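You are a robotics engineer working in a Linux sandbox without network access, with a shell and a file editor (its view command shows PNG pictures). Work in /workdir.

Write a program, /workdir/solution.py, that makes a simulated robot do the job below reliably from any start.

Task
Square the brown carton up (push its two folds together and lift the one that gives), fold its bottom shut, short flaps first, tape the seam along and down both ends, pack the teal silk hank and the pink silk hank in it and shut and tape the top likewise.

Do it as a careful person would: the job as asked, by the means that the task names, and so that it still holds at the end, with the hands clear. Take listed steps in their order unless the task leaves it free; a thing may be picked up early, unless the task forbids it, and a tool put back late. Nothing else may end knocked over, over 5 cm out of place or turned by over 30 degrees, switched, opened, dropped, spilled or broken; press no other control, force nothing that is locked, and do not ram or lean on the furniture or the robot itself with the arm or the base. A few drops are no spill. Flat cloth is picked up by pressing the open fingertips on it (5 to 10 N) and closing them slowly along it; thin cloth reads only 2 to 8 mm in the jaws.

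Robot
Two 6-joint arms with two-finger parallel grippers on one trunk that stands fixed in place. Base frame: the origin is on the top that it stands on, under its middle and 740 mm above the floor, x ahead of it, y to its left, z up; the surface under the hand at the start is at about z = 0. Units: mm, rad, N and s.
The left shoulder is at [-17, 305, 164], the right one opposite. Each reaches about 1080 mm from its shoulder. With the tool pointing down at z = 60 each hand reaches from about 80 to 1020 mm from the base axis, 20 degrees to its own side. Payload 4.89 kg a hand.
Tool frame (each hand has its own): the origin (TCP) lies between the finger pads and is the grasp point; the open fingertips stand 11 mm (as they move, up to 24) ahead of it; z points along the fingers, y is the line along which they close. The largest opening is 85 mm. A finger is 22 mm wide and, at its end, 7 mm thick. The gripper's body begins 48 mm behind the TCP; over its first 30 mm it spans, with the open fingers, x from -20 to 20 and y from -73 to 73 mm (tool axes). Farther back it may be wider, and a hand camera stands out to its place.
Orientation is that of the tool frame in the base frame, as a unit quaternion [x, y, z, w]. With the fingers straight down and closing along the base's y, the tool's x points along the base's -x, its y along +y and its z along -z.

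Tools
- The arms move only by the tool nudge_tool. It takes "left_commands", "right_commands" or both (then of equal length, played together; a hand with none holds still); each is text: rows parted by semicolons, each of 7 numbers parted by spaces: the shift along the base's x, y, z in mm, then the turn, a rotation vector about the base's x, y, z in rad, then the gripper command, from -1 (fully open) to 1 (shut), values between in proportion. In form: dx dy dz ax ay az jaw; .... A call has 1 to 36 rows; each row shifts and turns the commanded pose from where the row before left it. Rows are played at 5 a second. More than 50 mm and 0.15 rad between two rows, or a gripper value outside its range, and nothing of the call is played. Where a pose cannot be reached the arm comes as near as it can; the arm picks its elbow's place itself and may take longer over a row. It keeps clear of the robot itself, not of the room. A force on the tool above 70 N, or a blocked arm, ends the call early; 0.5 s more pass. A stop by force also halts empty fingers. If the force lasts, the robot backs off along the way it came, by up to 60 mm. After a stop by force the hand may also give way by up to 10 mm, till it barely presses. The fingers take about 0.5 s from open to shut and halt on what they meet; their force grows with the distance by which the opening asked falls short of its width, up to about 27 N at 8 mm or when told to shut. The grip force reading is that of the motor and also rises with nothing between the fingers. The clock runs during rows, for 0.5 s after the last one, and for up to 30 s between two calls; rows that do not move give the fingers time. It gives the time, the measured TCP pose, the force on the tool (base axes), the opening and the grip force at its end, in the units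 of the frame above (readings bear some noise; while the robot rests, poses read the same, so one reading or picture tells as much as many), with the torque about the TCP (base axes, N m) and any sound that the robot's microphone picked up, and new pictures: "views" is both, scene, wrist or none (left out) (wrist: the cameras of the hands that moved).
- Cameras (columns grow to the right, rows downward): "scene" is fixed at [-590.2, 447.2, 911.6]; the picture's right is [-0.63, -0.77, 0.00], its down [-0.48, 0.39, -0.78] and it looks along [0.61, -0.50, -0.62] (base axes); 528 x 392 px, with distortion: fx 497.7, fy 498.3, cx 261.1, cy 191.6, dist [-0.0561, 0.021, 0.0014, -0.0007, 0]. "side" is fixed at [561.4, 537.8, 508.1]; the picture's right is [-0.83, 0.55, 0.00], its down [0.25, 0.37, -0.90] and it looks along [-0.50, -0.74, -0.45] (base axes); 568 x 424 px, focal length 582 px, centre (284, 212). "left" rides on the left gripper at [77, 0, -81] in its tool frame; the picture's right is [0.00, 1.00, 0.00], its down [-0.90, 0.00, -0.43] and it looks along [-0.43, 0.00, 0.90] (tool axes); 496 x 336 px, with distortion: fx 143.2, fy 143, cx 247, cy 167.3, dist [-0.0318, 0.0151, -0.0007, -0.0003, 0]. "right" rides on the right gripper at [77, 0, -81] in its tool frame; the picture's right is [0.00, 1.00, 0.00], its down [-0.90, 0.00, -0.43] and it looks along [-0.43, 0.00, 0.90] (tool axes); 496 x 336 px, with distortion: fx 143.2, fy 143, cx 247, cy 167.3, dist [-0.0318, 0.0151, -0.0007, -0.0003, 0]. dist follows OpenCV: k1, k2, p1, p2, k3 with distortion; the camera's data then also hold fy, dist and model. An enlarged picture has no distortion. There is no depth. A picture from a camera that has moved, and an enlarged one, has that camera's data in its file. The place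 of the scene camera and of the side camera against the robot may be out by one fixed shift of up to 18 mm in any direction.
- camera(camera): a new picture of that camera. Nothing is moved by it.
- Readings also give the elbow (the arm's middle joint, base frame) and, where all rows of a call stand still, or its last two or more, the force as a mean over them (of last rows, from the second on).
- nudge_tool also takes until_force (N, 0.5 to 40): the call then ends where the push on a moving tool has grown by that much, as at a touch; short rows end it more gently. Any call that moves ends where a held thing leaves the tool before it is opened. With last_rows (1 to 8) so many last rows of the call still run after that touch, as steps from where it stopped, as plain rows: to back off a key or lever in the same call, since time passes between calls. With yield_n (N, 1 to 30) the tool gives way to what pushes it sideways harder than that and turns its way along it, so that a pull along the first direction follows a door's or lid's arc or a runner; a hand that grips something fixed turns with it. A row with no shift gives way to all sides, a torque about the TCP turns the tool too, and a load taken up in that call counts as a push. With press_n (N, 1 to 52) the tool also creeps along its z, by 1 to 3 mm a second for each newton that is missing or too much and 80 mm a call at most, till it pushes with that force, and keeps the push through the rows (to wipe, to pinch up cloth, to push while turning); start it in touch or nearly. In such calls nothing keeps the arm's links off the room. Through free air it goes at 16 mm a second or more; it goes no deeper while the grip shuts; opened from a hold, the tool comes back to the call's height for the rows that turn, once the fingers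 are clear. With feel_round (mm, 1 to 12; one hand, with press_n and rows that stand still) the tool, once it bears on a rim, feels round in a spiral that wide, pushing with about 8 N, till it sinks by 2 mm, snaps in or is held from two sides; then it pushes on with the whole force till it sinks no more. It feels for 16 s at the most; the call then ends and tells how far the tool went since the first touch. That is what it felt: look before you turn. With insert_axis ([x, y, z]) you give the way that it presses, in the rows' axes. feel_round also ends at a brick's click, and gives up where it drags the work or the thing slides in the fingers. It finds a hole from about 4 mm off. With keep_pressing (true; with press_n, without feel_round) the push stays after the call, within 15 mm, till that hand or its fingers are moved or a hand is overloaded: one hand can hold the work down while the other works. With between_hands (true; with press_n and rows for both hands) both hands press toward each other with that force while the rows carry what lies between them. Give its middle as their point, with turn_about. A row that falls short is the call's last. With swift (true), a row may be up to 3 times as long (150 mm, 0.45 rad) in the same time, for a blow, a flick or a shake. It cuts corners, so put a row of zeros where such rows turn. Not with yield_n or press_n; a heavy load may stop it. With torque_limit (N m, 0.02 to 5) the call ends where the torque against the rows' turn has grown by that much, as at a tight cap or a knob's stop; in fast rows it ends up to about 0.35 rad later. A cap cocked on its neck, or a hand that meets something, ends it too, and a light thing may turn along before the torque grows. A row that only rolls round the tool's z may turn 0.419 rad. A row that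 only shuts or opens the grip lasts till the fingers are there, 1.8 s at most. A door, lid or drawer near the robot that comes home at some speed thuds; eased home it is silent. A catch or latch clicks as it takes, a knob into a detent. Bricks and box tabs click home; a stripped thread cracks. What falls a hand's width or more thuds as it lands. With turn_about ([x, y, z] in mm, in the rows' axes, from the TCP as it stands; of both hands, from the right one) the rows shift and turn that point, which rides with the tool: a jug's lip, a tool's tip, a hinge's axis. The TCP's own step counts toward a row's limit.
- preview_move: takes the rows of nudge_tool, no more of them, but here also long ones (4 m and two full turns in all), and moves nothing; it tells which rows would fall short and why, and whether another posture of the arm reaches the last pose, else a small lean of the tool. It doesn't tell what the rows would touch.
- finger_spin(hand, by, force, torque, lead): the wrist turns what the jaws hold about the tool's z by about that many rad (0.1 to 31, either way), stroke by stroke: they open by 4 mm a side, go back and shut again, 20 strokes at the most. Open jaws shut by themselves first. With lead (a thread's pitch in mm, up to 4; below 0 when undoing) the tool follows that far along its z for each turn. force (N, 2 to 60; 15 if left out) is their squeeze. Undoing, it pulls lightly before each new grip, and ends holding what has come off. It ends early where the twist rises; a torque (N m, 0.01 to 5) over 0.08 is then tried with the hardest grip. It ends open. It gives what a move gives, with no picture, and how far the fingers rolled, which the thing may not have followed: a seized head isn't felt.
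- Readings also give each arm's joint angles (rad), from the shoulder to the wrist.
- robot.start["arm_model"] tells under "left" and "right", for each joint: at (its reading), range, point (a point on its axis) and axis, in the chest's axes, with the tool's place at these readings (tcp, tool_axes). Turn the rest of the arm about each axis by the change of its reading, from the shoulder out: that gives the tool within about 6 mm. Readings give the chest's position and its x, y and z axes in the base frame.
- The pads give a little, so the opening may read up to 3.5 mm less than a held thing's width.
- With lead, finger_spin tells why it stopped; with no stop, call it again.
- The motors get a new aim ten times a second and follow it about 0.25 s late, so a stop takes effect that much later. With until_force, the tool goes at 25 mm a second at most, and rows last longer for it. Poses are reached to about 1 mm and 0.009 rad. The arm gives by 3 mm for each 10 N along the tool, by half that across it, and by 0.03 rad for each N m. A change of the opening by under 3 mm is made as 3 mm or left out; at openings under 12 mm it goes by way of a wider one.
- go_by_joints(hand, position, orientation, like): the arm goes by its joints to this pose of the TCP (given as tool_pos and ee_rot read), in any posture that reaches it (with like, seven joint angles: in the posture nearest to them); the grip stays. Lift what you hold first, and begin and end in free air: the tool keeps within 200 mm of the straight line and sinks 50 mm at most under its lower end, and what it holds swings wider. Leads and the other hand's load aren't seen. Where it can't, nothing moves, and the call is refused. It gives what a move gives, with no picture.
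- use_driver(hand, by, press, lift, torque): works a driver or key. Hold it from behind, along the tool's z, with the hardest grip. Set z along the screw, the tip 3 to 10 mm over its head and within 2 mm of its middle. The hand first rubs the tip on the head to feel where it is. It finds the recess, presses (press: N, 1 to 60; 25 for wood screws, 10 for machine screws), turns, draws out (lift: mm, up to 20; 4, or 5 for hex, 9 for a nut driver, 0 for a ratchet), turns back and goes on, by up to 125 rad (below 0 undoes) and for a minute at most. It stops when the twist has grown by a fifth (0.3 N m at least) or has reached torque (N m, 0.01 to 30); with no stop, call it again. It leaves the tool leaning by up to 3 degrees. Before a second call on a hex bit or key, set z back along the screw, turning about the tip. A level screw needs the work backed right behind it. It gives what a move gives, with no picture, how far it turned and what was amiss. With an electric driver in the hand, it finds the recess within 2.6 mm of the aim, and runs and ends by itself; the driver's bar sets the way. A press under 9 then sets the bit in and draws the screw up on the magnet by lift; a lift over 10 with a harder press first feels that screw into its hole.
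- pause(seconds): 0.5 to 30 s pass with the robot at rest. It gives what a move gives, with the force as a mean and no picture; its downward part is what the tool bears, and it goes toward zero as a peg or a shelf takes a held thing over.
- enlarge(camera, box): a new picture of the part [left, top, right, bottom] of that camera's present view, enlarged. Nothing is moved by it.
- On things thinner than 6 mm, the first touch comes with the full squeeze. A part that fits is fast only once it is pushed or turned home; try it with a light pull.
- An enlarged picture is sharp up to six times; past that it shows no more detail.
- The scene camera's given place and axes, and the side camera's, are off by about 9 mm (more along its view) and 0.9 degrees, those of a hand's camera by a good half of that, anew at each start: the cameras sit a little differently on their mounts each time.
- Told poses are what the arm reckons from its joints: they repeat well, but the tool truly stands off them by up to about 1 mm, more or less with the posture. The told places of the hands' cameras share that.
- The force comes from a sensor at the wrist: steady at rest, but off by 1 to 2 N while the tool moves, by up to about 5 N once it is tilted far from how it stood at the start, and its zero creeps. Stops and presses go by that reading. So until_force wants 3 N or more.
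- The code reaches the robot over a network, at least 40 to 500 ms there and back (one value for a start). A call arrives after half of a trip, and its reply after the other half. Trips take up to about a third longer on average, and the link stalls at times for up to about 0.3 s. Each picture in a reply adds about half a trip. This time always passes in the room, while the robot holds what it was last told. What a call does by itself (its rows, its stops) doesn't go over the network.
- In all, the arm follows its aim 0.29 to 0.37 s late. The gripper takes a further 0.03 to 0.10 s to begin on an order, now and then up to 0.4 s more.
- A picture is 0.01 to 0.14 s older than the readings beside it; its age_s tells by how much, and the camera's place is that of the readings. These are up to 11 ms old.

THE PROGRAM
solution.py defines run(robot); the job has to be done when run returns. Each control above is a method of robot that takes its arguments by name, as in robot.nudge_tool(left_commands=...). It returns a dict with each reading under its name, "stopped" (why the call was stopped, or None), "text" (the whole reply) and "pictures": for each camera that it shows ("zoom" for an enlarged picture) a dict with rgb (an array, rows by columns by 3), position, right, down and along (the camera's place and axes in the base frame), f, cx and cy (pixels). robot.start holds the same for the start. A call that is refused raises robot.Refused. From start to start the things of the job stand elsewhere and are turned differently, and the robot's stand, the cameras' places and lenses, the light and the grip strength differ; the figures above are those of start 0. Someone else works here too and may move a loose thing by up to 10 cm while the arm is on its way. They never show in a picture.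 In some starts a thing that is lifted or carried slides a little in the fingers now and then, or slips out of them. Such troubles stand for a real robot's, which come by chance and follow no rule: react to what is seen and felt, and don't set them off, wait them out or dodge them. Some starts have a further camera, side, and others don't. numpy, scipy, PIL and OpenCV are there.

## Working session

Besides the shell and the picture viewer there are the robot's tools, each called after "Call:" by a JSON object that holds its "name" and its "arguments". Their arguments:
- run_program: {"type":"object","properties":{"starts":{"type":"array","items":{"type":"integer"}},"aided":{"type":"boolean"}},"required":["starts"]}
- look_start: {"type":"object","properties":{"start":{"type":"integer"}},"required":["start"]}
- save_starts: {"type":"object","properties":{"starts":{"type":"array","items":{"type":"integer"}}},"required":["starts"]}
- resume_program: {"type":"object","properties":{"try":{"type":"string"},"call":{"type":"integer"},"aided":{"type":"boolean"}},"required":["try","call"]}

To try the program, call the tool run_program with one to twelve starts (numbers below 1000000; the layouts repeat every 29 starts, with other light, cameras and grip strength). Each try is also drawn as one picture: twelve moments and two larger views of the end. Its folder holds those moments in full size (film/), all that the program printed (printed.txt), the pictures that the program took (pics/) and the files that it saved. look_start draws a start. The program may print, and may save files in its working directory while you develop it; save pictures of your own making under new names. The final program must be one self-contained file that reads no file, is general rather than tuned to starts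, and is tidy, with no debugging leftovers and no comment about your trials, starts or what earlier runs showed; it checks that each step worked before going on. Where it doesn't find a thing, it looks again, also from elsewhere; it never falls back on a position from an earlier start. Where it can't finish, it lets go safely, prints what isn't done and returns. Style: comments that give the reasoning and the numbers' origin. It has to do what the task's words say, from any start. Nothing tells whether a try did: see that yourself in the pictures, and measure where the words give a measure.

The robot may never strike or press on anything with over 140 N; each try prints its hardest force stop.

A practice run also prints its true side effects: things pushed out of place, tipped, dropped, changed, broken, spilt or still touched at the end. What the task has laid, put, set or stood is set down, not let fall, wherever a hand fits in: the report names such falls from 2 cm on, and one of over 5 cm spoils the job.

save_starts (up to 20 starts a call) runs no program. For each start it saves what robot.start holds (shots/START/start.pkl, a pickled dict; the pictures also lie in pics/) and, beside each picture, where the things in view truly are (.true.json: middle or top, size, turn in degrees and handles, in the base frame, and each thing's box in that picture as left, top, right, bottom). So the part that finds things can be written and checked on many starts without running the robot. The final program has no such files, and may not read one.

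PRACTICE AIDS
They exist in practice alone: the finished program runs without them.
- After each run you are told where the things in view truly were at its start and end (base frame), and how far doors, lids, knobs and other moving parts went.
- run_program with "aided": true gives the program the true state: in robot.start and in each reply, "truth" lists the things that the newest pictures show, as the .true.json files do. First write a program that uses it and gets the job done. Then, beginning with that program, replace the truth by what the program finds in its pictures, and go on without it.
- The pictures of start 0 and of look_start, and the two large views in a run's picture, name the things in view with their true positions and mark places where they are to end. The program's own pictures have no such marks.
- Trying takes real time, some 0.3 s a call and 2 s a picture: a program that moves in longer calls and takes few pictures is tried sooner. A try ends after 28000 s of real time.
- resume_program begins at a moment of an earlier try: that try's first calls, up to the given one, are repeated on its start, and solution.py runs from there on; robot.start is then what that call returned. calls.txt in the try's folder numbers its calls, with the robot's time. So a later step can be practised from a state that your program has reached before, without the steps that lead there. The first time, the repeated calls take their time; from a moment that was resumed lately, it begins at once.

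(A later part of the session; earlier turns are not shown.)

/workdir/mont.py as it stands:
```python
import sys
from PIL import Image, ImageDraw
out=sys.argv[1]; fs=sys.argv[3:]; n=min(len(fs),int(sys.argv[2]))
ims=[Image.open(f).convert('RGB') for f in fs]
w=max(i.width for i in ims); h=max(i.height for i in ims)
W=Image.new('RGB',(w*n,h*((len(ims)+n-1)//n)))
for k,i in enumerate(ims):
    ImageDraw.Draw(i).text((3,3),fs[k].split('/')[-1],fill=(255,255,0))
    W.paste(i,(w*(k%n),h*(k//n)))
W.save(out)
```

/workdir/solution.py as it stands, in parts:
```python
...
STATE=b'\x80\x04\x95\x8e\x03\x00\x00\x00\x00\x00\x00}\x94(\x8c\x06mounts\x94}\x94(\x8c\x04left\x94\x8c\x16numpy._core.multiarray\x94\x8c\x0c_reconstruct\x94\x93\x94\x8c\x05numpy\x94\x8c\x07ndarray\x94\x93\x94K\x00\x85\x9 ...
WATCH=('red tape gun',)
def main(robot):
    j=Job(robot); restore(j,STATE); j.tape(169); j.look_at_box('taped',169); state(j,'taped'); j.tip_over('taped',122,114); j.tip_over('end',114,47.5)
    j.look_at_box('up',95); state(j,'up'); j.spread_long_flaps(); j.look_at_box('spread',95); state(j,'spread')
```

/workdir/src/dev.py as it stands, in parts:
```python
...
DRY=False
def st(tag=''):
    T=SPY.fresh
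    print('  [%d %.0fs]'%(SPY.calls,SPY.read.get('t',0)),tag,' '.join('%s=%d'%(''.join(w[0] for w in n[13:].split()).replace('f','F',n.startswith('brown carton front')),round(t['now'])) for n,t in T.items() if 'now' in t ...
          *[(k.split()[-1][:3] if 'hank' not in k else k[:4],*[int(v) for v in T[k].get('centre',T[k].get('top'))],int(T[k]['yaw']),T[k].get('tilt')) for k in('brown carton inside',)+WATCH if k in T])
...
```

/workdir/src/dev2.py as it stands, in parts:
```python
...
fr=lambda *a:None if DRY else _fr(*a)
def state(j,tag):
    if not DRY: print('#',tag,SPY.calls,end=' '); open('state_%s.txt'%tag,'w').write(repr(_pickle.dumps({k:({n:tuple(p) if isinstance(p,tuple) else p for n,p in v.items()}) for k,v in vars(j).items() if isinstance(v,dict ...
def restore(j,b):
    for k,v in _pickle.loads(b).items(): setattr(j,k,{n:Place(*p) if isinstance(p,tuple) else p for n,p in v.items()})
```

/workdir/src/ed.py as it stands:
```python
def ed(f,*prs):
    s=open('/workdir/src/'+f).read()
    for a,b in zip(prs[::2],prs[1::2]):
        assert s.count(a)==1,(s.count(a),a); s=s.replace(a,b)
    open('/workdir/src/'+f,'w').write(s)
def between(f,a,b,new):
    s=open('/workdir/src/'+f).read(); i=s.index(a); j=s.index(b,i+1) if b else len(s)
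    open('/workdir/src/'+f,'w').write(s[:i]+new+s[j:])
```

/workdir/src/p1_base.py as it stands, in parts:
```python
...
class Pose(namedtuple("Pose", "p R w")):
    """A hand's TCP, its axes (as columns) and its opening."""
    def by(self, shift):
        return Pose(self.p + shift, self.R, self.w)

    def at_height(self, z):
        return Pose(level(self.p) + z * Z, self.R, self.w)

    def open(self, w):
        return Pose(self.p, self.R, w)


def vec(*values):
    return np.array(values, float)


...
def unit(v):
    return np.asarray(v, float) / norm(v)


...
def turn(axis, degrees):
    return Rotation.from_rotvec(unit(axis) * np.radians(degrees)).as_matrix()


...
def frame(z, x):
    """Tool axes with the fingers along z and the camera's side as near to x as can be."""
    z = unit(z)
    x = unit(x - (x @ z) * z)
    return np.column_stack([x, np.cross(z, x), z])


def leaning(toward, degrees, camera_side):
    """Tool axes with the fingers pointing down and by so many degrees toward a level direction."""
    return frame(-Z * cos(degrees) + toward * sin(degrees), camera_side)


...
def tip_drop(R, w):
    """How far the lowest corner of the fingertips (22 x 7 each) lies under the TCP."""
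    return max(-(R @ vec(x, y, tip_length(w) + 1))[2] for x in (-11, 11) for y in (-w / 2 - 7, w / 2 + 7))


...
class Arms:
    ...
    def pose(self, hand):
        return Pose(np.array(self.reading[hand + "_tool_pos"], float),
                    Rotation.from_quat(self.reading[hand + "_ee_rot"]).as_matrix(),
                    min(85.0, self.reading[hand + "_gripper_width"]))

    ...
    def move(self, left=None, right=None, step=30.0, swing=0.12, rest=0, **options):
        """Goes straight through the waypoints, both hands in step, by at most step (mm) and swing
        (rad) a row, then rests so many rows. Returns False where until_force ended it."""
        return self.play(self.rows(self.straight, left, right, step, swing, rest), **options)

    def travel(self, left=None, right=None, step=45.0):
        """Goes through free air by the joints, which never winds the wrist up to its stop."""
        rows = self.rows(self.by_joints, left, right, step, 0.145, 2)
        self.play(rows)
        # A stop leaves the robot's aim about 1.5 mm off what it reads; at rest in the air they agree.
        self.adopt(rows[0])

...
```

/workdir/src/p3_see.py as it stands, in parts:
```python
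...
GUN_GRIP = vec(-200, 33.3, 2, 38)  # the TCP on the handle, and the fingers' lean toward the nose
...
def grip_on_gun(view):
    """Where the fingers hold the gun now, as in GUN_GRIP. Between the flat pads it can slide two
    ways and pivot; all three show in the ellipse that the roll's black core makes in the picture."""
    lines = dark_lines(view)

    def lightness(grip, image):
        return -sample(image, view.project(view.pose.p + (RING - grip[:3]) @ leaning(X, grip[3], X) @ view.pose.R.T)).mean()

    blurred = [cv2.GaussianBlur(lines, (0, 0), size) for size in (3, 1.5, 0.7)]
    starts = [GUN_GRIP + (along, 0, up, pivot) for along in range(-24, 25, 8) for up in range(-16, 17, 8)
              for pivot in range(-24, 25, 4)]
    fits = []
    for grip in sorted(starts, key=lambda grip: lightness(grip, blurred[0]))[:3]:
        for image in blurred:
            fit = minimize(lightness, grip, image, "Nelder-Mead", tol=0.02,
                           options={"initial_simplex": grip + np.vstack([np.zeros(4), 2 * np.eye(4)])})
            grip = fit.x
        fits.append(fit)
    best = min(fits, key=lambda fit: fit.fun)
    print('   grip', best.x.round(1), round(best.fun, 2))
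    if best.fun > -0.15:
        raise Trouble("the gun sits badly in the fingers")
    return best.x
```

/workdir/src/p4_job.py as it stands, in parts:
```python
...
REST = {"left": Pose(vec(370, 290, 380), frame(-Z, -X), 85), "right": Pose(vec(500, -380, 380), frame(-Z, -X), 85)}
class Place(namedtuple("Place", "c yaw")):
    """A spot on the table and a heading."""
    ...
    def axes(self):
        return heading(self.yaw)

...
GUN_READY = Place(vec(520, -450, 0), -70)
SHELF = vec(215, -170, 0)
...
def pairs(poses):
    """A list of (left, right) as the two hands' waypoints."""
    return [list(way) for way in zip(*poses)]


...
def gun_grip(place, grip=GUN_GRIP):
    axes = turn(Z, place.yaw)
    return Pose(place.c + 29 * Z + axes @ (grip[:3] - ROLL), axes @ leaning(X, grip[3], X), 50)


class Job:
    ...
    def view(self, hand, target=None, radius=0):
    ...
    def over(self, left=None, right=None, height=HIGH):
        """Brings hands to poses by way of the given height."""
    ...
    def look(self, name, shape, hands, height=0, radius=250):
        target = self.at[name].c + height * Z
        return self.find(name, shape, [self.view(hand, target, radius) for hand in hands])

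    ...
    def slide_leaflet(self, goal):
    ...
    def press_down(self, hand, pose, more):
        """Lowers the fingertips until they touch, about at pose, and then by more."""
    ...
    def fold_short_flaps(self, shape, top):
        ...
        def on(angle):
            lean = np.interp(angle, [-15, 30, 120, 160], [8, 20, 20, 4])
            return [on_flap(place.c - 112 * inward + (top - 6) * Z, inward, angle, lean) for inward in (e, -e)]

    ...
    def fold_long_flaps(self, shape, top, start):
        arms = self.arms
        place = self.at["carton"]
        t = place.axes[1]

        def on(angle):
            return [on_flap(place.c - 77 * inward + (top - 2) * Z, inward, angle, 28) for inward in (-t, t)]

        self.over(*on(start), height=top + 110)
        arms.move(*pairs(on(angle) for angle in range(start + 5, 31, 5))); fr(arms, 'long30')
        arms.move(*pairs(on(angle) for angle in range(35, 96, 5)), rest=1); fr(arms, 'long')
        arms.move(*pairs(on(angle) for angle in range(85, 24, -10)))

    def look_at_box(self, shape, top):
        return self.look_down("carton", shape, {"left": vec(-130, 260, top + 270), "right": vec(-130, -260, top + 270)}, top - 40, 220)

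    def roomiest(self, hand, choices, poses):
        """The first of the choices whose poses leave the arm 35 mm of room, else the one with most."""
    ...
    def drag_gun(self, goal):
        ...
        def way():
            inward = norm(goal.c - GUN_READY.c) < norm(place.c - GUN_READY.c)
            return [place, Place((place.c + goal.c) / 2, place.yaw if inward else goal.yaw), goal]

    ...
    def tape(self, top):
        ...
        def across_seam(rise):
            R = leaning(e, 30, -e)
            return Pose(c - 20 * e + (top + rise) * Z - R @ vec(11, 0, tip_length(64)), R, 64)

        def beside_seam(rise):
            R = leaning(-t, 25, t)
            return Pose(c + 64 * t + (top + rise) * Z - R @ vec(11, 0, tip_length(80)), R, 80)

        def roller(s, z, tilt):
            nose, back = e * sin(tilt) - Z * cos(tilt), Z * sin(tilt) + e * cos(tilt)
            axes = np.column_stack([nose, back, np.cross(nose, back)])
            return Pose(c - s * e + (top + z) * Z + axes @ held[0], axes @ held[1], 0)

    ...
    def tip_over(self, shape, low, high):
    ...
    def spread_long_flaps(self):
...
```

```bash
cd /workdir/src && cat > /tmp/e1.py <<'E'
import sys; sys.path.insert(0,'/workdir/src')
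from ed import *
between('p4_job.py','''            return Pose(c - s * e + (top + z) * Z + axes @ held''','    def tip_over','''            return Pose(c - s * e + (top + z) * Z + axes @ held[:3], axes @ leaning(X, held[3], X), 0)

        held = GUN_GRIP
        self.over(across_seam(70), gun_grip(self.at["gun"]).by(70 * Z), height=top + 110)
        grip = gun_grip(self.look("gun", "", ["right"], 30, 300))
        arms.move([across_seam(50), across_seam(-10)], grip, step=8, rest=1); fr(arms, 'hold')
        arms.move(right=grip.open(0), rest=2)
        arms.least_opening["right"] = 12
        arms.move(right=[grip.by(45 * Z).open(0), roller(-150, 130 - top, 5).by(-120 * t), roller(-138, -57, 5)], step=48, swing=0.145)
        name, shape = "held", "1"; held = grip_on_gun(self.view("right")); st('air'); fr(arms, 'air')
        arms.move(right=[roller(-130, -57, 5), roller(-117, -57, 5)], step=5, rest=1); fr(arms, 'wall')
        arms.move(right=roller(-117, -4, 5), step=8); fr(arms, 'up')
        arms.move(right=[roller(s, z, 5) for s, z in ((-124, 4), (-120, 18), (-104, 18), (-102, 9))]); fr(arms, 'corner')
        arms.move(right=roller(-30, 9, 5), step=10); fr(arms, 'half')
        arms.move(across_seam(50), step=15)
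        arms.travel([across_seam(70).by(120 * t), beside_seam(40).by(30 * t)])
        arms.move([beside_seam(5), beside_seam(-10)], step=10); fr(arms, 'side')
        shape = "2"; grip_on_gun(self.view("right")); st('side')
        arms.move(right=[roller(*at) for at in ((10, 8.5, 20), (50, 6.5, 40), (95, 4.5, 54), (112, 4.5, 54))], step=10); fr(arms, 'end')
        arms.move(right=[roller(s, z, 54) for s, z in ((134, 5), (134, -16), (122, -16))], step=7); fr(arms, 'wall2')
        arms.move(right=roller(122, -57, 54), step=8); fr(arms, 'down')
        arms.move(right=roller(123.5, -57, 36), swing=0.05); fr(arms, 'cut')
        arms.move(right=[roller(136, -57, 36), roller(136, 30, 25), roller(60, 40, 20).by(-100 * t)])
        grip = gun_grip(GUN_READY, held).open(0)
        arms.move(right=[grip.by(60 * Z), grip.by(25 * Z)], step=48, swing=0.145)
        shape = "3"; grip = gun_grip(GUN_READY, grip_on_gun(self.view("right"))).open(0)
        arms.move(right=grip, step=6, rest=1); fr(arms, 'put')
        del arms.least_opening["right"]
        arms.move(right=grip.open(45), rest=2)
        arms.move(beside_seam(100).by(30 * t), grip.open(45).by(120 * Z))
        self.at["gun"] = GUN_READY
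        self.look("gun", "", ["right"], 30, 300)

''')
E
python3 /tmp/e1.py; cat > e.py <<'E'
WATCH=('red tape gun',)
def main(robot):
    j=Job(robot); restore(j,STATE); j.tape(169); j.look_at_box('taped',169); state(j,'taped'); j.tip_over('taped',122,114); j.tip_over('end',114,47.5)
    j.look_at_box('up',95); state(j,'up'); j.spread_long_flaps(); j.look_at_box('spread',95); state(j,'spread')
E
./mk 054 gun
```

```text
(no output)
```

Call:
{"name": "resume_program", "arguments": {"try": "054_start4", "call": 119, "aided": true}}

```text
start 4: the program ran to its end; ended at 346 s after 67 calls; force stops 0; side effects: none; picture: runs/056_start4/film.png
truly, at the start (base frame, mm): brown carton middle [168.0, -131.0, 2.0], turned -111.0 degrees; teal silk hank middle [232.0, 165.0, 27.0], turned -63.0 degrees; brown carton inside top [131.0, -117.0, 79.0], turned -111.0 degrees; pink silk hank middle [156.0, 126.0, 27.0], turned -63.0 degrees; carton leaflet middle [503.0, -190.0, 133.0], turned -106.0 degrees; blue towel middle [290.0, 366.0, 26.0], its own corners [[234.0, 280.0, 9.0], [267.0, 335.0, 1.0], [325.0, 450.0, 1.0], [230.0, 330.0, 14.0]], 16% lying open; brown carton back top flap middle [192.0, -301.0, 11.0], turned to 0.0 degrees (shut 90.0, open 0.0); brown carton front top flap middle [246.0, -161.0, 2.0], turned to 0.0 degrees (shut 90.0, open 0.0); brown carton left top flap middle [255.0, -127.0, 8.0], turned to 0.0 degrees (shut 90.0, open 0.0)
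truly, at the end (base frame, mm): brown carton middle [465.0, -64.0, 47.0], turned -179.0 degrees; teal silk hank middle [232.0, 165.0, 27.0], turned -63.0 degrees; brown carton inside top [464.0, 13.0, 8.0], turned -179.0 degrees; pink silk hank middle [156.0, 126.0, 27.0], turned -63.0 degrees; brown carton back top flap middle [459.0, 110.0, 125.0], turned to -31.9 degrees (shut 90.0, open 0.0); brown carton front top flap middle [465.0, -85.0, 125.0], turned to -34.1 degrees (shut 90.0, open 0.0); brown carton right top flap middle [350.0, 11.0, 127.0], turned to 0.0 degrees (shut 90.0, open 0.0); brown carton back wall middle [459.0, 90.0, 47.0], turned to 91.4 degrees (shut 90.0, open 0.0); brown carton left top flap middle [573.0, 14.0, 127.0], turned to 0.4 degrees (shut 90.0, open 0.0); brown carton right wall middle [350.0, 12.0, 47.0], turned to 88.6 degrees (shut 90.0, open 0.0); brown carton back bottom flap middle [460.0, 51.0, 2.0], turned to 90.1 degrees (shut 90.0, open 0.0); brown carton right bottom flap middle [388.0, 13.0, 6.0], turned to 89.9 degrees (shut 90.0, open 0.0); brown carton front bottom flap middle [464.0, -26.0, 2.0], turned to 90.2 degrees (shut 90.0, open 0.0); carton leaflet middle [626.0, 324.0, 133.0], turned -91.0 degrees; brown carton left wall middle [574.0, 14.0, 47.0], turned to 88.6 degrees (shut 90.0, open 0.0); blue towel middle [290.0, 369.0, 22.0], its own corners [[233.0, 279.0, 9.0], [267.0, 335.0, 1.0], [324.0, 448.0, 1.0], [228.0, 344.0, 1.0]], 18% lying open
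truly, parts that move: brown carton back top flap turns from 90 (shut) to 0 (open) degrees: 0 at the start, -66.6 to 1.4 on the way, -31.9 at the end; brown carton front top flap turns from 90 (shut) to 0 (open) degrees: 0 at the start, -70.4 to 0.5 on the way, -34.1 at the end; brown carton left top flap turns from 90 (shut) to 0 (open) degrees: 0 at the start, 0 to 0.4 on the way, 0.4 at the end; brown carton back bottom flap turns from 90 (shut) to 0 (open) degrees: 45.7 at the start, 45.7 to 90.3 on the way, 90.1 at the end; brown carton left bottom flap turns from 90 (shut) to 0 (open) degrees: 88.1 at the start, 88.1 to 90 on the way, 89.9 at the end; brown carton front bottom flap turns from 90 (shut) to 0 (open) degrees: 45.7 at the start, 45.7 to 90.3 on the way, 90.2 at the end; brown carton back wall turns from 90 (shut) to 0 (open) degrees: 91.4 at the start, 91.4 to 91.5 on the way, 91.4 at the end; brown carton right bottom flap turns from 90 (shut) to 0 (open) degrees: 87.8 at the start, 87.8 to 90 on the way, 89.9 at the end
```

```bash
cd /workdir; W=150 src/show
```

```text
runs/056_start4
  [5 230s] gun  [ 507.2 -453.4] -70 Fbf=46 bbf=46 lbf=88 rbf=88 lw=89 ('ins', 460, 5, 161, 1, None) ('gun', 486, -422, 29, -70, 0)
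    hold l e[ 0.9 -0.5  7.1] F[ 2.6 -1.7 15.7] w66.0 r e[-0.   0.3  0. ] F[-0.5  0.9  1.2] w52.0
   grip [-200.3   32.1    1.3   38.8] -0.58
  [9 240s] air Fbf=90 bbf=90 lbf=90 rbf=90 lw=89 ('ins', 459, 5, 161, 1, None) ('gun', 638, 9, 256, 14, 91)
    air l e[ 0.8 -0.6  7. ] F[ 2.8 -2.1 15.9] w66.0 r e[-0.1 -0.2  0.2] F[ 1.2  2.7 -3.9] w22.0
    wall l e[ 0.8 -0.6  7. ] F[ 2.3 -1.5 16. ] w66.0 r e[0.9 0.5 0.3] F[ 5.3  2.6 -4. ] w22.0
    >>#11 ['heard: rip']
    up l e[ 0.8 -0.6  7. ] F[ 1.7 -1.4 16. ] w66.0 r e[ 0.5  0.2 -0.1] F[ 5.2  2.6 -4.9] w22.0
    >>#12 ['heard: rip']
    corner l e[ 0.8 -0.6  7. ] F[ 2.3 -1.2 15.7] w66.0 r e[-0.2  0.3  3.7] F[2.3 2.6 4.8] w22.0
    >>#13 ['heard: rip, rip']
    half l e[ 0.8 -0.6  7. ] F[ 1.9 -1.2 16. ] w66.0 r e[-0.2 -0.2  3.9] F[2.8 3.3 4.9] w22.0
    stop#14 row 3 (left hand): LEFTed p
    side l e[0.6 0.2 6.1] F[-2.7 -1.5 19.4] w82.0 r e[ 0.  -0.4  3.7] F[1.6 3.5 5.2] w22.0
   grip [-199.9   31.8    1.    38.8] -0.59
  [18 258s] side bbf=90 rbf=90 lbf=90 Fbf=90 lw=89 btf=1 ('ins', 459, 6, 161, 1, None) ('gun', 530, 7, 326, 5, 90)
    >>#19 ['heard: rip, rip, rip, rip']
    end l e[0.7 0.2 6.1] F[-2.  -1.3 19.7] w82.0 r e[ 0.7 -2.3  1.3] F[2.5 4.1 3.5] w22.0
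    >>#20 ['heard: rip']
    wall2 l e[1.1 0.2 6.2] F[-0.4 -1.7 19.8] w82.0 r e[-1.1 -1.  -1.6] F[-5.2  3.7 -1.8] w22.0
    >>#21 ['heard: rip']
    down l e[1.1 0.2 6.2] F[-0.7 -1.5 19.2] w82.0 r e[-1.4 -1.4 -0.9] F[-4.2  3.6 -1.8] w22.0
    >>#22 ['heard: snap']
    cut l e[1.1 0.2 6.3] F[-0.2 -1.7 19. ] w82.0 r e[-1.6 -1.2 -0. ] F[-6.7  3.6 -1.3] w22.0
   grip [-201.1   33.     1.8   39.4] -0.57
    put l e[0.9 0.2 6.3] F[-0.6 -1.7 19.4] w82.0 r e[ 1.1 -1.3 -0.1] F[-0.3 -0.4  1.8] w22.0
    stop#28 row 3 (left hand): LEFTed p
  [30 285s] gun  [ 521.2 -450.4] -70 bbf=90 rbf=90 lbf=90 Fbf=90 lw=89 btf=1 ('ins', 460, 7, 161, 1, None) ('gun', 500, -419, 29, -70, 0)
  [34 290s] carton taped [461.8   7. ] 1 bbf=90 lbf=90 Fbf=90 lw=89 rbf=90 btf=1 ('ins', 460, 7, 161, 1, None)
# taped 34   [38 294s] carton taped [461.8   7. ] 1 bbf=90 Fbf=90 btf=1 rbf=90 lbf=90 lw=89 ('ins', 460, 7, 161, 1, None)
    clamp l e[ 0.8  3.4 -0.1] F[-1.   9.1  2.5] w70.4 r e[ 0.4 -2.8  0.1] F[ 0.9 -8.5  0.2] w70.4
  [49 315s] carton end [461.    5.3] -0 btf=1 bbf=90 Fbf=90 rbf=90 lbf=90 lw=89
    clamp l e[-0.3  2.8  0.7] F[-2.3  9.3  4.8] w70.8 r e[ 0.7 -3.2  0.8] F[ 2.3 -8.4  0.8] w70.4
  [59 332s] carton up [462.8   7. ] 1 btf=1 bbf=90 Fbf=90 rbf=90 lw=89
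# up 59     spread l e[ 0.3 -1.9  2. ] F[-1.5 -5.1  4.5] w30.4 r e[-0.1  0.9  1.7] F[-0.6  3.9  3.5] w30.4
  [67 345s] carton spread [462.2  13. ] 1 btf=-32 Ftf=-34 bbf=90 rbf=90 Fbf=90 lw=89 ('ins', 464, 13, 8, -179, None)
# spread 67                                                                                                                                           
186 345.5 s enlarge
06:17:37
```

```bash
cd /workdir; ls runs/056_start4/*.png | tr '\n' ' ' | sed 's#runs/056_start4/##g'; python3 mont.py /tmp/m.png 4 runs/056_start4/v00[6-9]*.png runs/056_start4/v01[0-5]*.png
```

```text
film.png v001_r_gun-.png v002_r_held-1.png v003_r_held-2.png v004_r_held-3.png v005_r_gun-.png v006_l_carton-taped.png v007_r_carton-taped.png v008_l_carton-taped.png v009_r_carton-taped.png v010_l_carton-end.png v011_r_carton-end.png v012_l_carton-up.png v013_r_carton-up.png v014_l_carton-spread.png v015_r_carton-spread.png 
```

View /tmp/m.png

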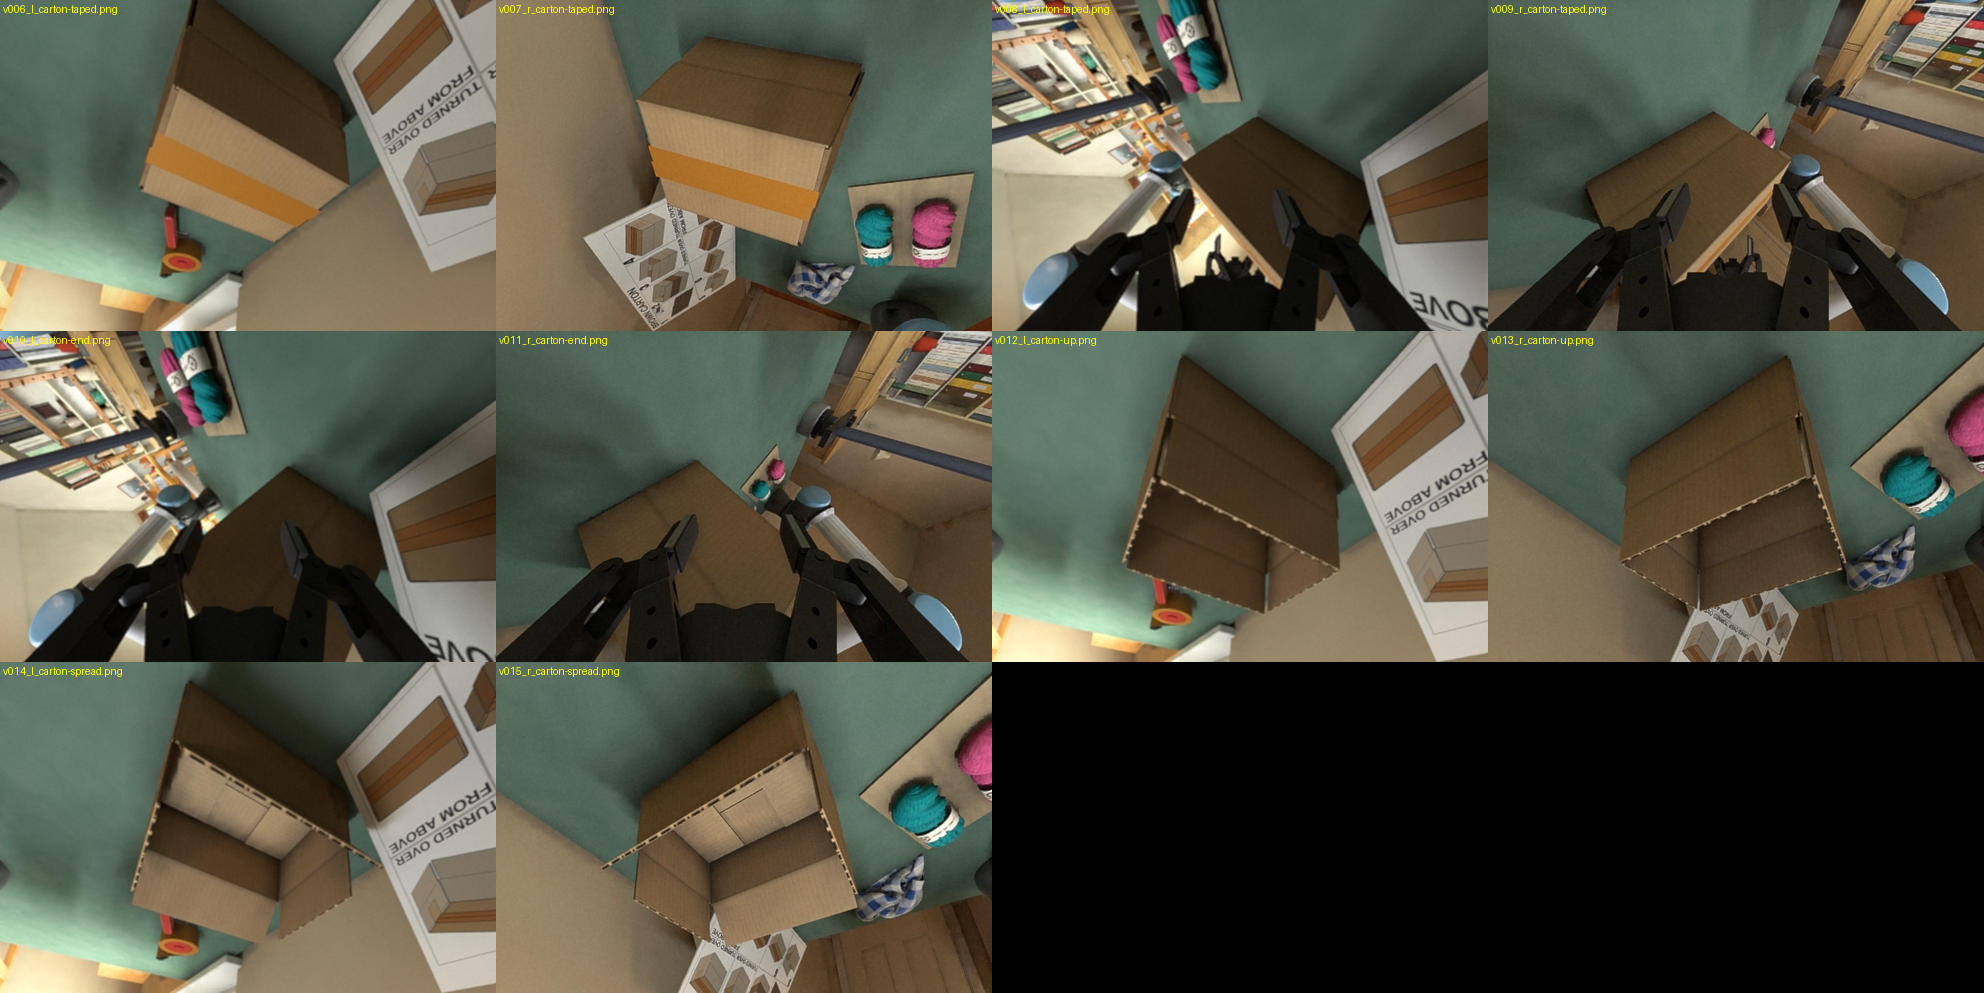

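```bash
cd /workdir/src && cat >> p4_job.py <<'E'

    def pack(self, name, offset):
        arms = self.arms
        box = self.at["carton"]

        def grip(spot, z, side, pitch, roll, w):
            e = side * spot.axes[0]
            R = turn(e, roll) @ leaning(e, pitch, e)
            return Pose(spot.c + z * Z - 10 * R[:, 2], R, w)

        place = self.at[name]
        goal = Place(box.c + offset * box.axes[0], box.yaw + 90)
        style = self.roomiest("left", [(side, pitch, roll) for roll in (0, 12, -12, 24, -24) for pitch in (10, 18, 3) for side in (1, -1)],
                              lambda style: [grip(place, z, *style, 70) for z in (27, 130, 240)])
        side = self.roomiest("left", (1, -1), lambda side: [grip(goal, z, side, style[1], 0, 48) for z in (27, 240)])
        self.over(grip(place, 110, *style, 72), REST["right"], 250)
        place = self.look(name, "", ["left"], 27, 200)
        arms.move(grip(place, 27, *style, 72), step=15)
        arms.move(arms.told["left"].open(0), rest=2); fr(arms, 'hank')
        arms.least_opening["left"] = 25
        arms.move(grip(place, 230, *style, 0), step=45)
        arms.travel(grip(goal, 230, side, style[1], 0, 0))
        arms.move(grip(goal, 45, side, style[1], 0, 0)); st('in')
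        arms.move(grip(goal, 28, side, style[1], 0, 0), step=5); fr(arms, 'down')
        del arms.least_opening["left"]
        arms.move(arms.told["left"].open(58), rest=2)
        arms.move(arms.told["left"].at_height(250), step=20)
        self.at[name] = goal
        self.look(name, "in", ["left"], 27, 200)

    def slide_carton(self, way):
        arms = self.arms
        place = self.at["carton"]
        e = place.axes[0]
        R = frame(-Z, -e)
        poses = [Pose(c + (95 + tip_drop(R, 64)) * Z, R, 64) for c in [place.c] + way]
        self.over(poses[0].by(40 * Z), REST["right"], 200)
        z = self.press_down("left", poses[0], 4); fr(arms, 'slide')
        arms.move([pose.at_height(z) for pose in poses[1:]], step=15); fr(arms, 'slid')
        arms.move(poses[-1].by(100 * Z))
        self.at["carton"] = Place(way[-1], place.yaw)
E
cat > e.py <<'E'
WATCH=('teal silk hank','pink silk hank')
def main(robot):
    j=Job(robot); restore(j,STATE); j.pack('teal',29); j.pack('pink',-29); j.look_at_box('spread',95); state(j,'packed')
    j.fold_short_flaps('spread',95); j.look_at_box('short',95); j.fold_long_flaps('short',95,-50); j.look_at_box('long',95); state(j,'long')
    j.tape(95); j.look_at_box('taped',95); state(j,'taped'); j.over(REST['left']); j.drag_gun(j.home['gun']); j.slide_carton([vec(460,-170,0),SHELF]); j.slide_leaflet(j.home['leaflet'])
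E
./mk 056 spread; ./dr 4 056
```

```text
   choice (35, (-1, 10, 0))
   choice (35, 1)
EXC Dropped('the left hand lost what it held') [('main', 1336), ('pack', 1187), ('move', 246), ('_checked', 1282), ('play', 308), ('check_loads', 331)] raise Dropped(f"the {hand} hand lost what it held")
dry done
```

```bash
cd /workdir/src && sed -i 's/arms.least_opening\["left"\] = 25/arms.least_opening["left"] = 20/' p4_job.py; ./mk 056 spread; ./dr 4 056
```

```text
Still running in the background as job /tmp/bash_jobs.1000/059c211638f1 (pid 6831).
```

```bash
kill -- -$(cat /tmp/bash_jobs.1000/059c211638f1/pid); cd /workdir/src; sed -i 's/python3 dry.py/timeout -s INT 90 python3 dry.py/' dr; timeout -s INT 20 python3 dry.py 4 056 2>&1 | grep -v '^ *$' | cut -c1-200 | head -40
```

```text
   choice (35, (-1, 10, 0))
   choice (35, 1)
  [9 360s] in bbf=90 lbf=90 Fbf=90 rbf=90 lw=89 btf=-32 Ftf=-34 ('ins', 464, 13, 8, -179, None) ('teal', 232, 165, 27, -63, 0) ('pink', 156, 126, 27, -63, 0)
   choice (35, (-1, 10, 0))
   choice (35, 1)
  [21 381s] in bbf=90 lbf=90 Fbf=90 rbf=90 lw=89 btf=-32 Ftf=-34 ('ins', 464, 13, 8, -179, None) ('teal', 232, 165, 27, -63, 0) ('pink', 156, 126, 27, -63, 0)
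   grip [-2.0e+14 -1.7e+14  3.5e+14  3.3e+01] -0.74
  [55 450s] air bbf=90 lbf=90 Fbf=90 rbf=90 lw=89 btf=-32 Ftf=-34 ('ins', 464, 13, 8, -179, None) ('teal', 232, 165, 27, -63, 0) ('pink', 156, 126, 27, -63, 0)
Traceback (most recent call last):
  File "/workdir/src/dry.py", line 31, in <module>
    G['run'](Fake())
    ~~~~~~~~^^^^^^^^
  File "/workdir/solution.py", line 1288, in run
    try: main(SPY)
         ~~~~^^^^^
  File "/workdir/solution.py", line 1338, in main
    j.tape(95); j.look_at_box('taped',95); state(j,'taped'); j.over(REST['left']); j.drag_gun(j.home['gun']); j.slide_carton([vec(460,-170,0),SHELF]); j.slide_leaflet(j.home['leaflet'])
    ~~~~~~^^^^
  File "/workdir/solution.py", line 1115, in tape
    arms.move(right=[roller(-130, -57, 5), roller(-117, -57, 5)], step=5, rest=1); fr(arms, 'wall')
    ~~~~~~~~~^^^^^^^^^^^^^^^^^^^^^^^^^^^^^^^^^^^^^^^^^^^^^^^^^^^^^^^^^^^^^^^^^^^^
  File "/workdir/solution.py", line 246, in move
    return self.play(self.rows(self.straight, left, right, step, swing, rest), **options)
                     ~~~~~~~~~^^^^^^^^^^^^^^^^^^^^^^^^^^^^^^^^^^^^^^^^^^^^^^^
  File "/workdir/solution.py", line 263, in rows
    part = [{hand: between(hand, last[hand], goal[hand], i / count) for hand in ways}
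                   ~~~~~~~^^^^^^^^^^^^^^^^^^^^^^^^^^^^^^^^^^^^^^^^^
  File "/workdir/solution.py", line 275, in straight
    R = Rotation.from_rotvec(k * turn_between(a.R, b.R)).as_matrix() @ a.R
                                 ~~~~~~~~~~~~^^^^^^^^^^
  File "/workdir/solution.py", line 79, in turn_between
    return Rotation.from_matrix(after @ before.T).as_rotvec()
           ~~~~~~~~~~~~~~~~~~~~^^^^^^^^^^^^^^^^^^
  File "scipy/spatial/transform/_rotation.pyx", line 1151, in scipy.spatial.transform._rotation.Rotation.from_matrix
KeyboardInterrupt
```

```bash
cd /workdir/src && python3 - <<'E'
from ed import *
ed('p3_see.py','''"Nelder-Mead", tol=0.02,''','''"Nelder-Mead", tol=0.02, bounds=GUN_GRIP[:, None] + np.outer((35, 8, 25, 30), (-1, 1)),''')
open('dev2.py','a').write('''_gg=grip_on_gun
grip_on_gun=lambda v:GUN_GRIP if DRY else _gg(v)
''')
E
./mk 056 spread; ./dr 4 056 | grep -v bbf
```

```text
   choice (35, (-1, 10, 0))
   choice (35, 1)
   choice (35, (-1, 10, 0))
   choice (35, 1)
   choice (35, (135, 24))
   touch -2.5
   touch -2.5
dry done
```

Call:
{"name": "resume_program", "arguments": {"try": "056_start4", "call": 186, "aided": true}}

```text
start 4: the program ran to its end; ended at 423 s after 41 calls; force stops 1, the hardest at 72 N; side effects: post carton back top is still touched; post carton front top is still touched; picture: runs/057_start4/film.png
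truly, at the start (base frame, mm): brown carton middle [168.0, -131.0, 2.0], turned -111.0 degrees; teal silk hank middle [232.0, 165.0, 27.0], turned -63.0 degrees; brown carton inside top [131.0, -117.0, 79.0], turned -111.0 degrees; pink silk hank middle [156.0, 126.0, 27.0], turned -63.0 degrees; carton leaflet middle [503.0, -190.0, 133.0], turned -106.0 degrees; blue towel middle [290.0, 366.0, 26.0], its own corners [[234.0, 280.0, 9.0], [267.0, 335.0, 1.0], [325.0, 450.0, 1.0], [230.0, 330.0, 14.0]], 16% lying open; brown carton back top flap middle [192.0, -301.0, 11.0], turned to 0.0 degrees (shut 90.0, open 0.0); brown carton front top flap middle [246.0, -161.0, 2.0], turned to 0.0 degrees (shut 90.0, open 0.0); brown carton left top flap middle [255.0, -127.0, 8.0], turned to 0.0 degrees (shut 90.0, open 0.0)
truly, at the end (base frame, mm): brown carton middle [470.0, -65.0, 47.0], turned 180.0 degrees; teal silk hank middle [499.0, 13.0, 27.0], turned -88.0 degrees; brown carton inside top [471.0, 12.0, 8.0], turned 180.0 degrees; pink silk hank middle [439.0, 12.0, 28.0], turned -90.0 degrees; brown carton front top flap middle [470.0, -93.0, 119.0], turned to -47.2 degrees (shut 90.0, open 0.0); brown carton back top flap middle [468.0, 116.0, 120.0], turned to -44.9 degrees (shut 90.0, open 0.0); brown carton back wall middle [467.0, 89.0, 47.0], turned to 91.4 degrees (shut 90.0, open 0.0); brown carton left top flap middle [542.0, 11.0, 91.0], turned to 87.6 degrees (shut 90.0, open 0.0); brown carton right top flap middle [395.0, 13.0, 91.0], turned to 86.6 degrees (shut 90.0, open 0.0); brown carton front bottom flap middle [470.0, -27.0, 2.0], turned to 90.1 degrees (shut 90.0, open 0.0); brown carton back bottom flap middle [467.0, 51.0, 2.0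], turned to 90.1 degrees (shut 90.0, open 0.0); brown carton left wall middle [581.0, 11.0, 47.0], turned to 88.6 degrees (shut 90.0, open 0.0); brown carton right wall middle [357.0, 12.0, 47.0], turned to 88.6 degrees (shut 90.0, open 0.0); brown carton left bottom flap middle [542.0, 11.0, 5.0], turned to 89.8 degrees (shut 90.0, open 0.0); brown carton right bottom flap middle [395.0, 13.0, 6.0], turned to 89.8 degrees (shut 90.0, open 0.0); carton leaflet middle [626.0, 324.0, 133.0], turned -91.0 degrees
truly, parts that move: brown carton back top flap turns from 90 (shut) to 0 (open) degrees: 0 at the start, -66.6 to 1.4 on the way, -44.9 at the end; brown carton front top flap turns from 90 (shut) to 0 (open) degrees: 0 at the start, -70.4 to 0.5 on the way, -47.2 at the end; brown carton left top flap turns from 90 (shut) to 0 (open) degrees: 0 at the start, 0 to 159.7 on the way, 87.6 at the end; brown carton back bottom flap turns from 90 (shut) to 0 (open) degrees: 45.7 at the start, 45.7 to 90.3 on the way, 90.1 at the end; brown carton left bottom flap turns from 90 (shut) to 0 (open) degrees: 88.1 at the start, 88.1 to 90 on the way, 89.8 at the end; brown carton front bottom flap turns from 90 (shut) to 0 (open) degrees: 45.7 at the start, 45.7 to 90.3 on the way, 90.1 at the end; brown carton back wall turns from 90 (shut) to 0 (open) degrees: 91.4 at the start, 91.4 to 91.5 on the way, 91.4 at the end; brown carton right bottom flap turns from 90 (shut) to 0 (open) degrees: 87.8 at the start, 87.8 to 90 on the way, 89.8 at the end
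```

```bash
cd /workdir; W=150 src/show | sed 's/[Fblr]bf=90 //g'
```

```text
runs/057_start4
   choice (35, (-1, 10, 0))
   choice (35, 1)
  [4 352s] teal  [232. 165.] -63 btf=-32 Ftf=-34 ('teal', 232, 165, 27, -63, 0) ('pink', 156, 126, 27, -63, 0)
    hank l e[ 0.  -0.2 -0.2] F[-0.6  0.2  0. ] w48.0 r e[-0.5 -0.1 -0.5] F[-0.3 -0.2  1.3] w85.0
  [9 362s] in lw=89 Ftf=-34 btf=-32 ('teal', 492, 14, 46, -89, 0) ('pink', 156, 126, 27, -63, 0)
    down l e[0.3 0.3 0.2] F[-0.5  0.2 -0.4] w48.0 r e[-0.5 -0.1 -0.5] F[-0.2  0.6  1.6] w85.0
  [13 368s] teal in [488.  14.] -89 Ftf=-34 btf=-32 lw=89 ('ins', 464, 13, 8, -179, None) ('teal', 488, 14, 27, -89, 10) (
   choice (35, (-1, 10, 0))
   choice (35, 1)
  [16 372s] pink  [156. 126.] -63 btf=-32 Ftf=-34 ('teal', 488, 14, 27, -89, 10) ('pink', 156, 126, 27, -63, 0)
    hank l e[ 0.2 -0.7  1.3] F[-1.8  0.7  3.2] w48.0 r e[ 0.2 -0.3  0.2] F[0.  0.  0.3] w85.0
  [21 382s] in Ftf=-34 btf=-32 lw=89 ('teal', 488, 14, 27, -89, 10) ('pink', 433, 13, 45, -89, 0)
    down l e[ 0.3 -0.6  1.4] F[-2.5  1.4  2. ] w48.0 r e[ 0.2 -0.3  0.2] F[-0.1 -0.2  0.2] w85.0
  [25 388s] pink in [438.  13.] -89 btf=-32 Ftf=-34 lw=89 ('ins', 470, 13, 8, -179, None) ('teal', 498, 14, 28, -87, 14) (
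  [29 392s] carton spread [468.2  13. ] 1 Ftf=-34 btf=-32 lw=89 ('ins', 470, 13, 8, -179, None) ('teal', 498, 14, 28, -87, 14) ('
# packed 29     short l e[0.9 0.6 1.5] F[ 1.2 -0.7  2.2] w29.6 r e[-0.8 -0.7  0.4] F[-2.3  1.2  2.5] w30.4
  [39 417s] carton short [467.2  12. ] 0 btf=-32 Ftf=-34 rtf=87 ltf=88 lw=89 ('ins', 469, 12, 8, 180, None) ('teal', 498, 13, 28,
    stop#41 row 3 (left hand): the force on the tool passed its limit at 72 
EXC Trouble('the robot stopped: stopped in row 3 (left hand): the force on the tool passed its limit at 72 N (the readings are from after the stop); t
227 422.7 s nudge_tool
06:35:22
```

```bash
cd /workdir/src && python3 - <<'E'
from ed import *
ed('p4_job.py','''        self.over(*on(start), height=top + 110)
        arms.move(*pairs(on(angle) for angle in range(start + 5, 31, 5)))''','''        self.over(on(start)[0].by(30 * t), on(start)[1].by(-30 * t), top + 110)
        arms.move(*pairs(on(angle) for angle in range(start, 31, 5)))''',
'''arms.move(arms.told["left"].open(58), rest=2)''','''arms.move(arms.told["left"].open(55).by(unit(goal.c - box.c) * 2), rest=2); fr(arms, 'open')''')
E
sed -i "s/95,-50/95,-40/" e.py; ./mk 056 spread; ./dr 4 056 | grep -v bbf
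```

```text
   choice (35, (-1, 10, 0))
   choice (35, 1)
   choice (35, (-1, 10, 0))
   choice (35, 1)
   choice (35, (135, 24))
   touch -2.5
   touch -2.5
dry done
```

Call:
{"name": "resume_program", "arguments": {"try": "056_start4", "call": 186, "aided": true}}

```text
start 4: the program ran to its end; ended at 569 s after 111 calls; force stops 0; side effects: none; picture: runs/058_start4/film.png
truly, at the start (base frame, mm): brown carton middle [168.0, -131.0, 2.0], turned -111.0 degrees; teal silk hank middle [232.0, 165.0, 27.0], turned -63.0 degrees; brown carton inside top [131.0, -117.0, 79.0], turned -111.0 degrees; pink silk hank middle [156.0, 126.0, 27.0], turned -63.0 degrees; carton leaflet middle [503.0, -190.0, 133.0], turned -106.0 degrees; blue towel middle [290.0, 366.0, 26.0], its own corners [[234.0, 280.0, 9.0], [267.0, 335.0, 1.0], [325.0, 450.0, 1.0], [230.0, 330.0, 14.0]], 16% lying open; brown carton back top flap middle [192.0, -301.0, 11.0], turned to 0.0 degrees (shut 90.0, open 0.0); brown carton front top flap middle [246.0, -161.0, 2.0], turned to 0.0 degrees (shut 90.0, open 0.0); brown carton left top flap middle [255.0, -127.0, 8.0], turned to 0.0 degrees (shut 90.0, open 0.0)
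truly, at the end (base frame, mm): brown carton middle [240.0, -244.0, 47.0], turned -177.0 degrees; teal silk hank middle [265.0, -165.0, 27.0], turned -86.0 degrees; brown carton inside top [237.0, -167.0, 8.0], turned -177.0 degrees; pink silk hank middle [205.0, -168.0, 28.0], turned -86.0 degrees; carton leaflet middle [507.0, -191.0, 133.0], turned -106.0 degrees; blue towel middle [290.0, 369.0, 22.0], its own corners [[233.0, 279.0, 9.0], [267.0, 335.0, 1.0], [324.0, 448.0, 1.0], [228.0, 344.0, 1.0]], 18% lying open; brown carton left top flap middle [309.0, -165.0, 89.0], turned to 90.0 degrees (shut 90.0, open 0.0); brown carton front top flap middle [239.0, -206.0, 93.0], turned to 90.2 degrees (shut 90.0, open 0.0); brown carton left wall middle [347.0, -162.0, 47.0], turned to 88.6 degrees (shut 90.0, open 0.0); order board middle [194.0, 145.0, 3.0], turned -153.0 degrees
truly, parts that move: brown carton back top flap turns from 90 (shut) to 0 (open) degrees: 0 at the start, -31.9 to 90.3 on the way, 90.3 at the end; brown carton front top flap turns from 90 (shut) to 0 (open) degrees: 0 at the start, -34.1 to 90.3 on the way, 90.2 at the end; brown carton left top flap turns from 90 (shut) to 0 (open) degrees: 0 at the start, 0 to 157.9 on the way, 90 at the end; brown carton right top flap turns from 90 (shut) to 0 (open) degrees: 0 at the start, 0 to 161.7 on the way, 90 at the end; brown carton back wall turns from 90 (shut) to 0 (open) degrees: 91.4 at the start, 91.4 to 91.4 on the way, 91.4 at the end; brown carton right wall turns from 90 (shut) to 0 (open) degrees: 88.6 at the start, 88.6 to 88.6 on the way, 88.6 at the end; brown carton back bottom flap turns from 90 (shut) to 0 (open) degrees: 90.1 at the start, 90 to 90.1 on the way, 90 at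 the end; brown carton right bottom flap turns from 90 (shut) to 0 (open) degrees: 89.9 at the start, 89.7 to 89.9 on the way, 89.7 at the end
```

```bash
cd /workdir; W=190 src/show | sed 's/[Fblr]bf=90 //g' | cut -c1-140 | tail -n +19
```

```text
# packed 29     short l e[-0.1  1.  -0.1] F[0.6 0.2 1.9] w29.6 r e[-0.8 -0.6  0.1] F[-2.9  1.   2.4] w29.6
  [39 416s] carton short [467.2  12. ] 0 btf=-32 Ftf=-34 rtf=89 ltf=86 lw=89 ('ins', 469, 12, 8, 180, None) ('teal', 498, 13, 28, -88, 14) (
    long30 l e[0.1 1.  0.9] F[0.2 3.9 2. ] w30.0 r e[ 0.5 -0.9  0.9] F[ 0.8 -3.9  0.4] w30.0
    long l e[0.  1.  4.2] F[-1.7  4.1 10.1] w30.0 r e[ 0.2 -0.3  4.1] F[-0.2 -4.1 10.1] w30.4
  [48 435s] carton long [467.2  12. ] 0 btf=46 Ftf=46 rtf=89 ltf=88 lw=89 ('ins', 469, 12, 8, -180, None) ('teal', 497, 13, 27, -88, 14) ('p
# long 48   [51 440s] gun  [ 521.2 -450.4] -70 btf=46 Ftf=46 rtf=89 ltf=88 lw=89 ('ins', 469, 12, 8, -180, None) ('teal', 497, 13, 27, -88, 
    hold l e[ 1.  -0.2  6.9] F[ 1.3 -0.6 14.1] w66.0 r e[ 0.2 -0.1 -0.7] F[-0.3 -0.1  2. ] w50.0
   grip [-200.3   32.3    0.8   39.2] -0.57
  [55 450s] air btf=90 Ftf=90 rtf=90 ltf=90 lw=89 ('ins', 469, 12, 8, -180, None) ('teal', 497, 13, 27, -88, 14) ('pink', 436, 12, 28, -89, 
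    air l e[ 0.9 -0.1  6.9] F[ 1.4 -1.3 14.1] w66.0 r e[-0.4 -0.7 -0. ] F[ 1.1  2.3 -3.4] w22.0
    >>#56 ['heard: rip']
    wall l e[ 0.9 -0.1  6.9] F[ 1.2 -0.5 14.4] w66.0 r e[ 0.7 -1.   0.5] F[ 6.6  2.8 -3.5] w22.0
    >>#57 ['heard: rip, snap, rip']
    up l e[ 0.8 -0.1  6.9] F[ 0.6 -0.5 14. ] w66.0 r e[ 0.8 -0.2  0.2] F[ 5.6  2.6 -4.4] w22.0
    >>#58 ['heard: rip']
    corner l e[ 0.8 -0.1  6.9] F[ 1.  -0.4 13.9] w66.0 r e[-0.4 -0.7  3.5] F[2.9 2.4 5.8] w22.0
    >>#59 ['heard: rip, rip']
    half l e[ 0.8 -0.1  6.9] F[ 0.7 -0.4 14. ] w66.0 r e[ 0.  -0.6  3.7] F[3.1 2.6 4. ] w22.0
    stop#60 row 3 (left hand): LEFTed p
    side l e[ 0.1 -0.7  6.7] F[-2.5 -1.2 17.5] w80.8 r e[ 0.  -0.4  3.6] F[1.8 3.  5. ] w22.0
   grip [-200.2   31.5    0.8   39.3] -0.57
  [64 468s] side btf=90 rtf=90 ltf=90 Ftf=90 lw=89 ('ins', 469, 12, 8, -180, None) ('teal', 497, 13, 27, -88, 13) ('pink', 436, 12, 28, -89,
    >>#65 ['heard: rip, rip, rip, rip']
    end l e[ 0.1 -0.7  6.6] F[-2.6 -1.3 17.9] w80.8 r e[ 0.9 -1.2  1.4] F[2.5 3.1 3.2] w22.0
    >>#66 ['heard: rip']
    wall2 l e[ 0.4 -0.7  6.7] F[-1.9 -1.2 17.4] w80.8 r e[-1.6 -0.5 -1.5] F[-5.1  3.3 -2.5] w22.0
    >>#67 ['heard: rip, snap, rip']
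    down l e[ 0.5 -0.6  6.7] F[-1.5 -1.1 17.8] w80.8 r e[-1.6 -1.2 -0.6] F[-4.9  3.5 -1.3] w22.0
    >>#68 ['heard: snap']
    cut l e[ 0.8 -0.5  6.5] F[-1.  -1.1 17.3] w80.8 r e[-1.9 -0.4  0.1] F[-5.9  3.1 -1.2] w22.0
   grip [-201.1   33.     1.4   40.3] -0.55
    put l e[ 0.7 -0.5  6.5] F[-1.5 -1.  17.5] w80.8 r e[ 0.3 -0.5  0.1] F[-0.1 -0.2 -0.1] w22.0
  [75 493s] gun  [ 521.2 -450.4] -70 btf=90 rtf=90 ltf=90 Ftf=90 lw=89 ('ins', 470, 12, 8, -180, None) ('teal', 498, 13, 27, -88, 13) ('pink
  [79 498s] carton taped [468.2  12. ] 0 btf=90 rtf=90 Ftf=90 ltf=90 lw=89 ('ins', 470, 12, 8, -180, None) ('teal', 498, 13, 27, -88, 13) ('
# taped 79    choice (35, (135, 24))
  [83 509s] gun  [ 521.2 -450.4] -70 btf=90 rtf=90 Ftf=90 ltf=90 ('ins', 470, 12, 8, -180, None) ('teal', 498, 13, 27, -88, 13) ('pink', 437
   touch -2.2
    press [0.0, 0.18, 0.04] l e[-0.1  0.1  0.1] F[-0.9  0.1  0.2] w85.0 r e[ 0.5 -0.2  4.5] F[-1.7  2.9 13.9] w71.2
    stop#88 row 3 (right hand): LEFTed 
  [90 524s] gun  [ 153.2 -555.7] -3 btf=90 rtf=90 ltf=90 Ftf=90 ('ins', 470, 12, 8, -180, None) ('teal', 498, 13, 27, -88, 13) ('pink', 437,
   touch -2.5
    slide l e[-0.1  0.3  3.6] F[-4.2 -0.5  8.5] w64.8 r e[ 0.6 -0.3 -0.3] F[-0.4 -0.8  0.4] w85.0
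    slid l e[ 3.7 -0.4  3.7] F[4.  0.  8.3] w64.8 r e[ 0.6 -0.3 -0.3] F[ 0.2 -0.5  0.3] w85.0
  [102 550s] leaflet  [626. 324.] -91 lw=89 ltf=90 btf=90 ('ins', 228, -170, 8, -180, None) ('teal', 256, -168, 27, -88, 13) ('pink', 196, -
  [109 562s] leaflet  [ 507. -191.] -106 ltf=90 Ftf=90 lw=89 btf=90 rtf=90 ('ins', 237, -167, 8, -177, None) ('teal', 265, -165, 27, -86, 13
297 568.9 s nudge_tool
06:39:34
```

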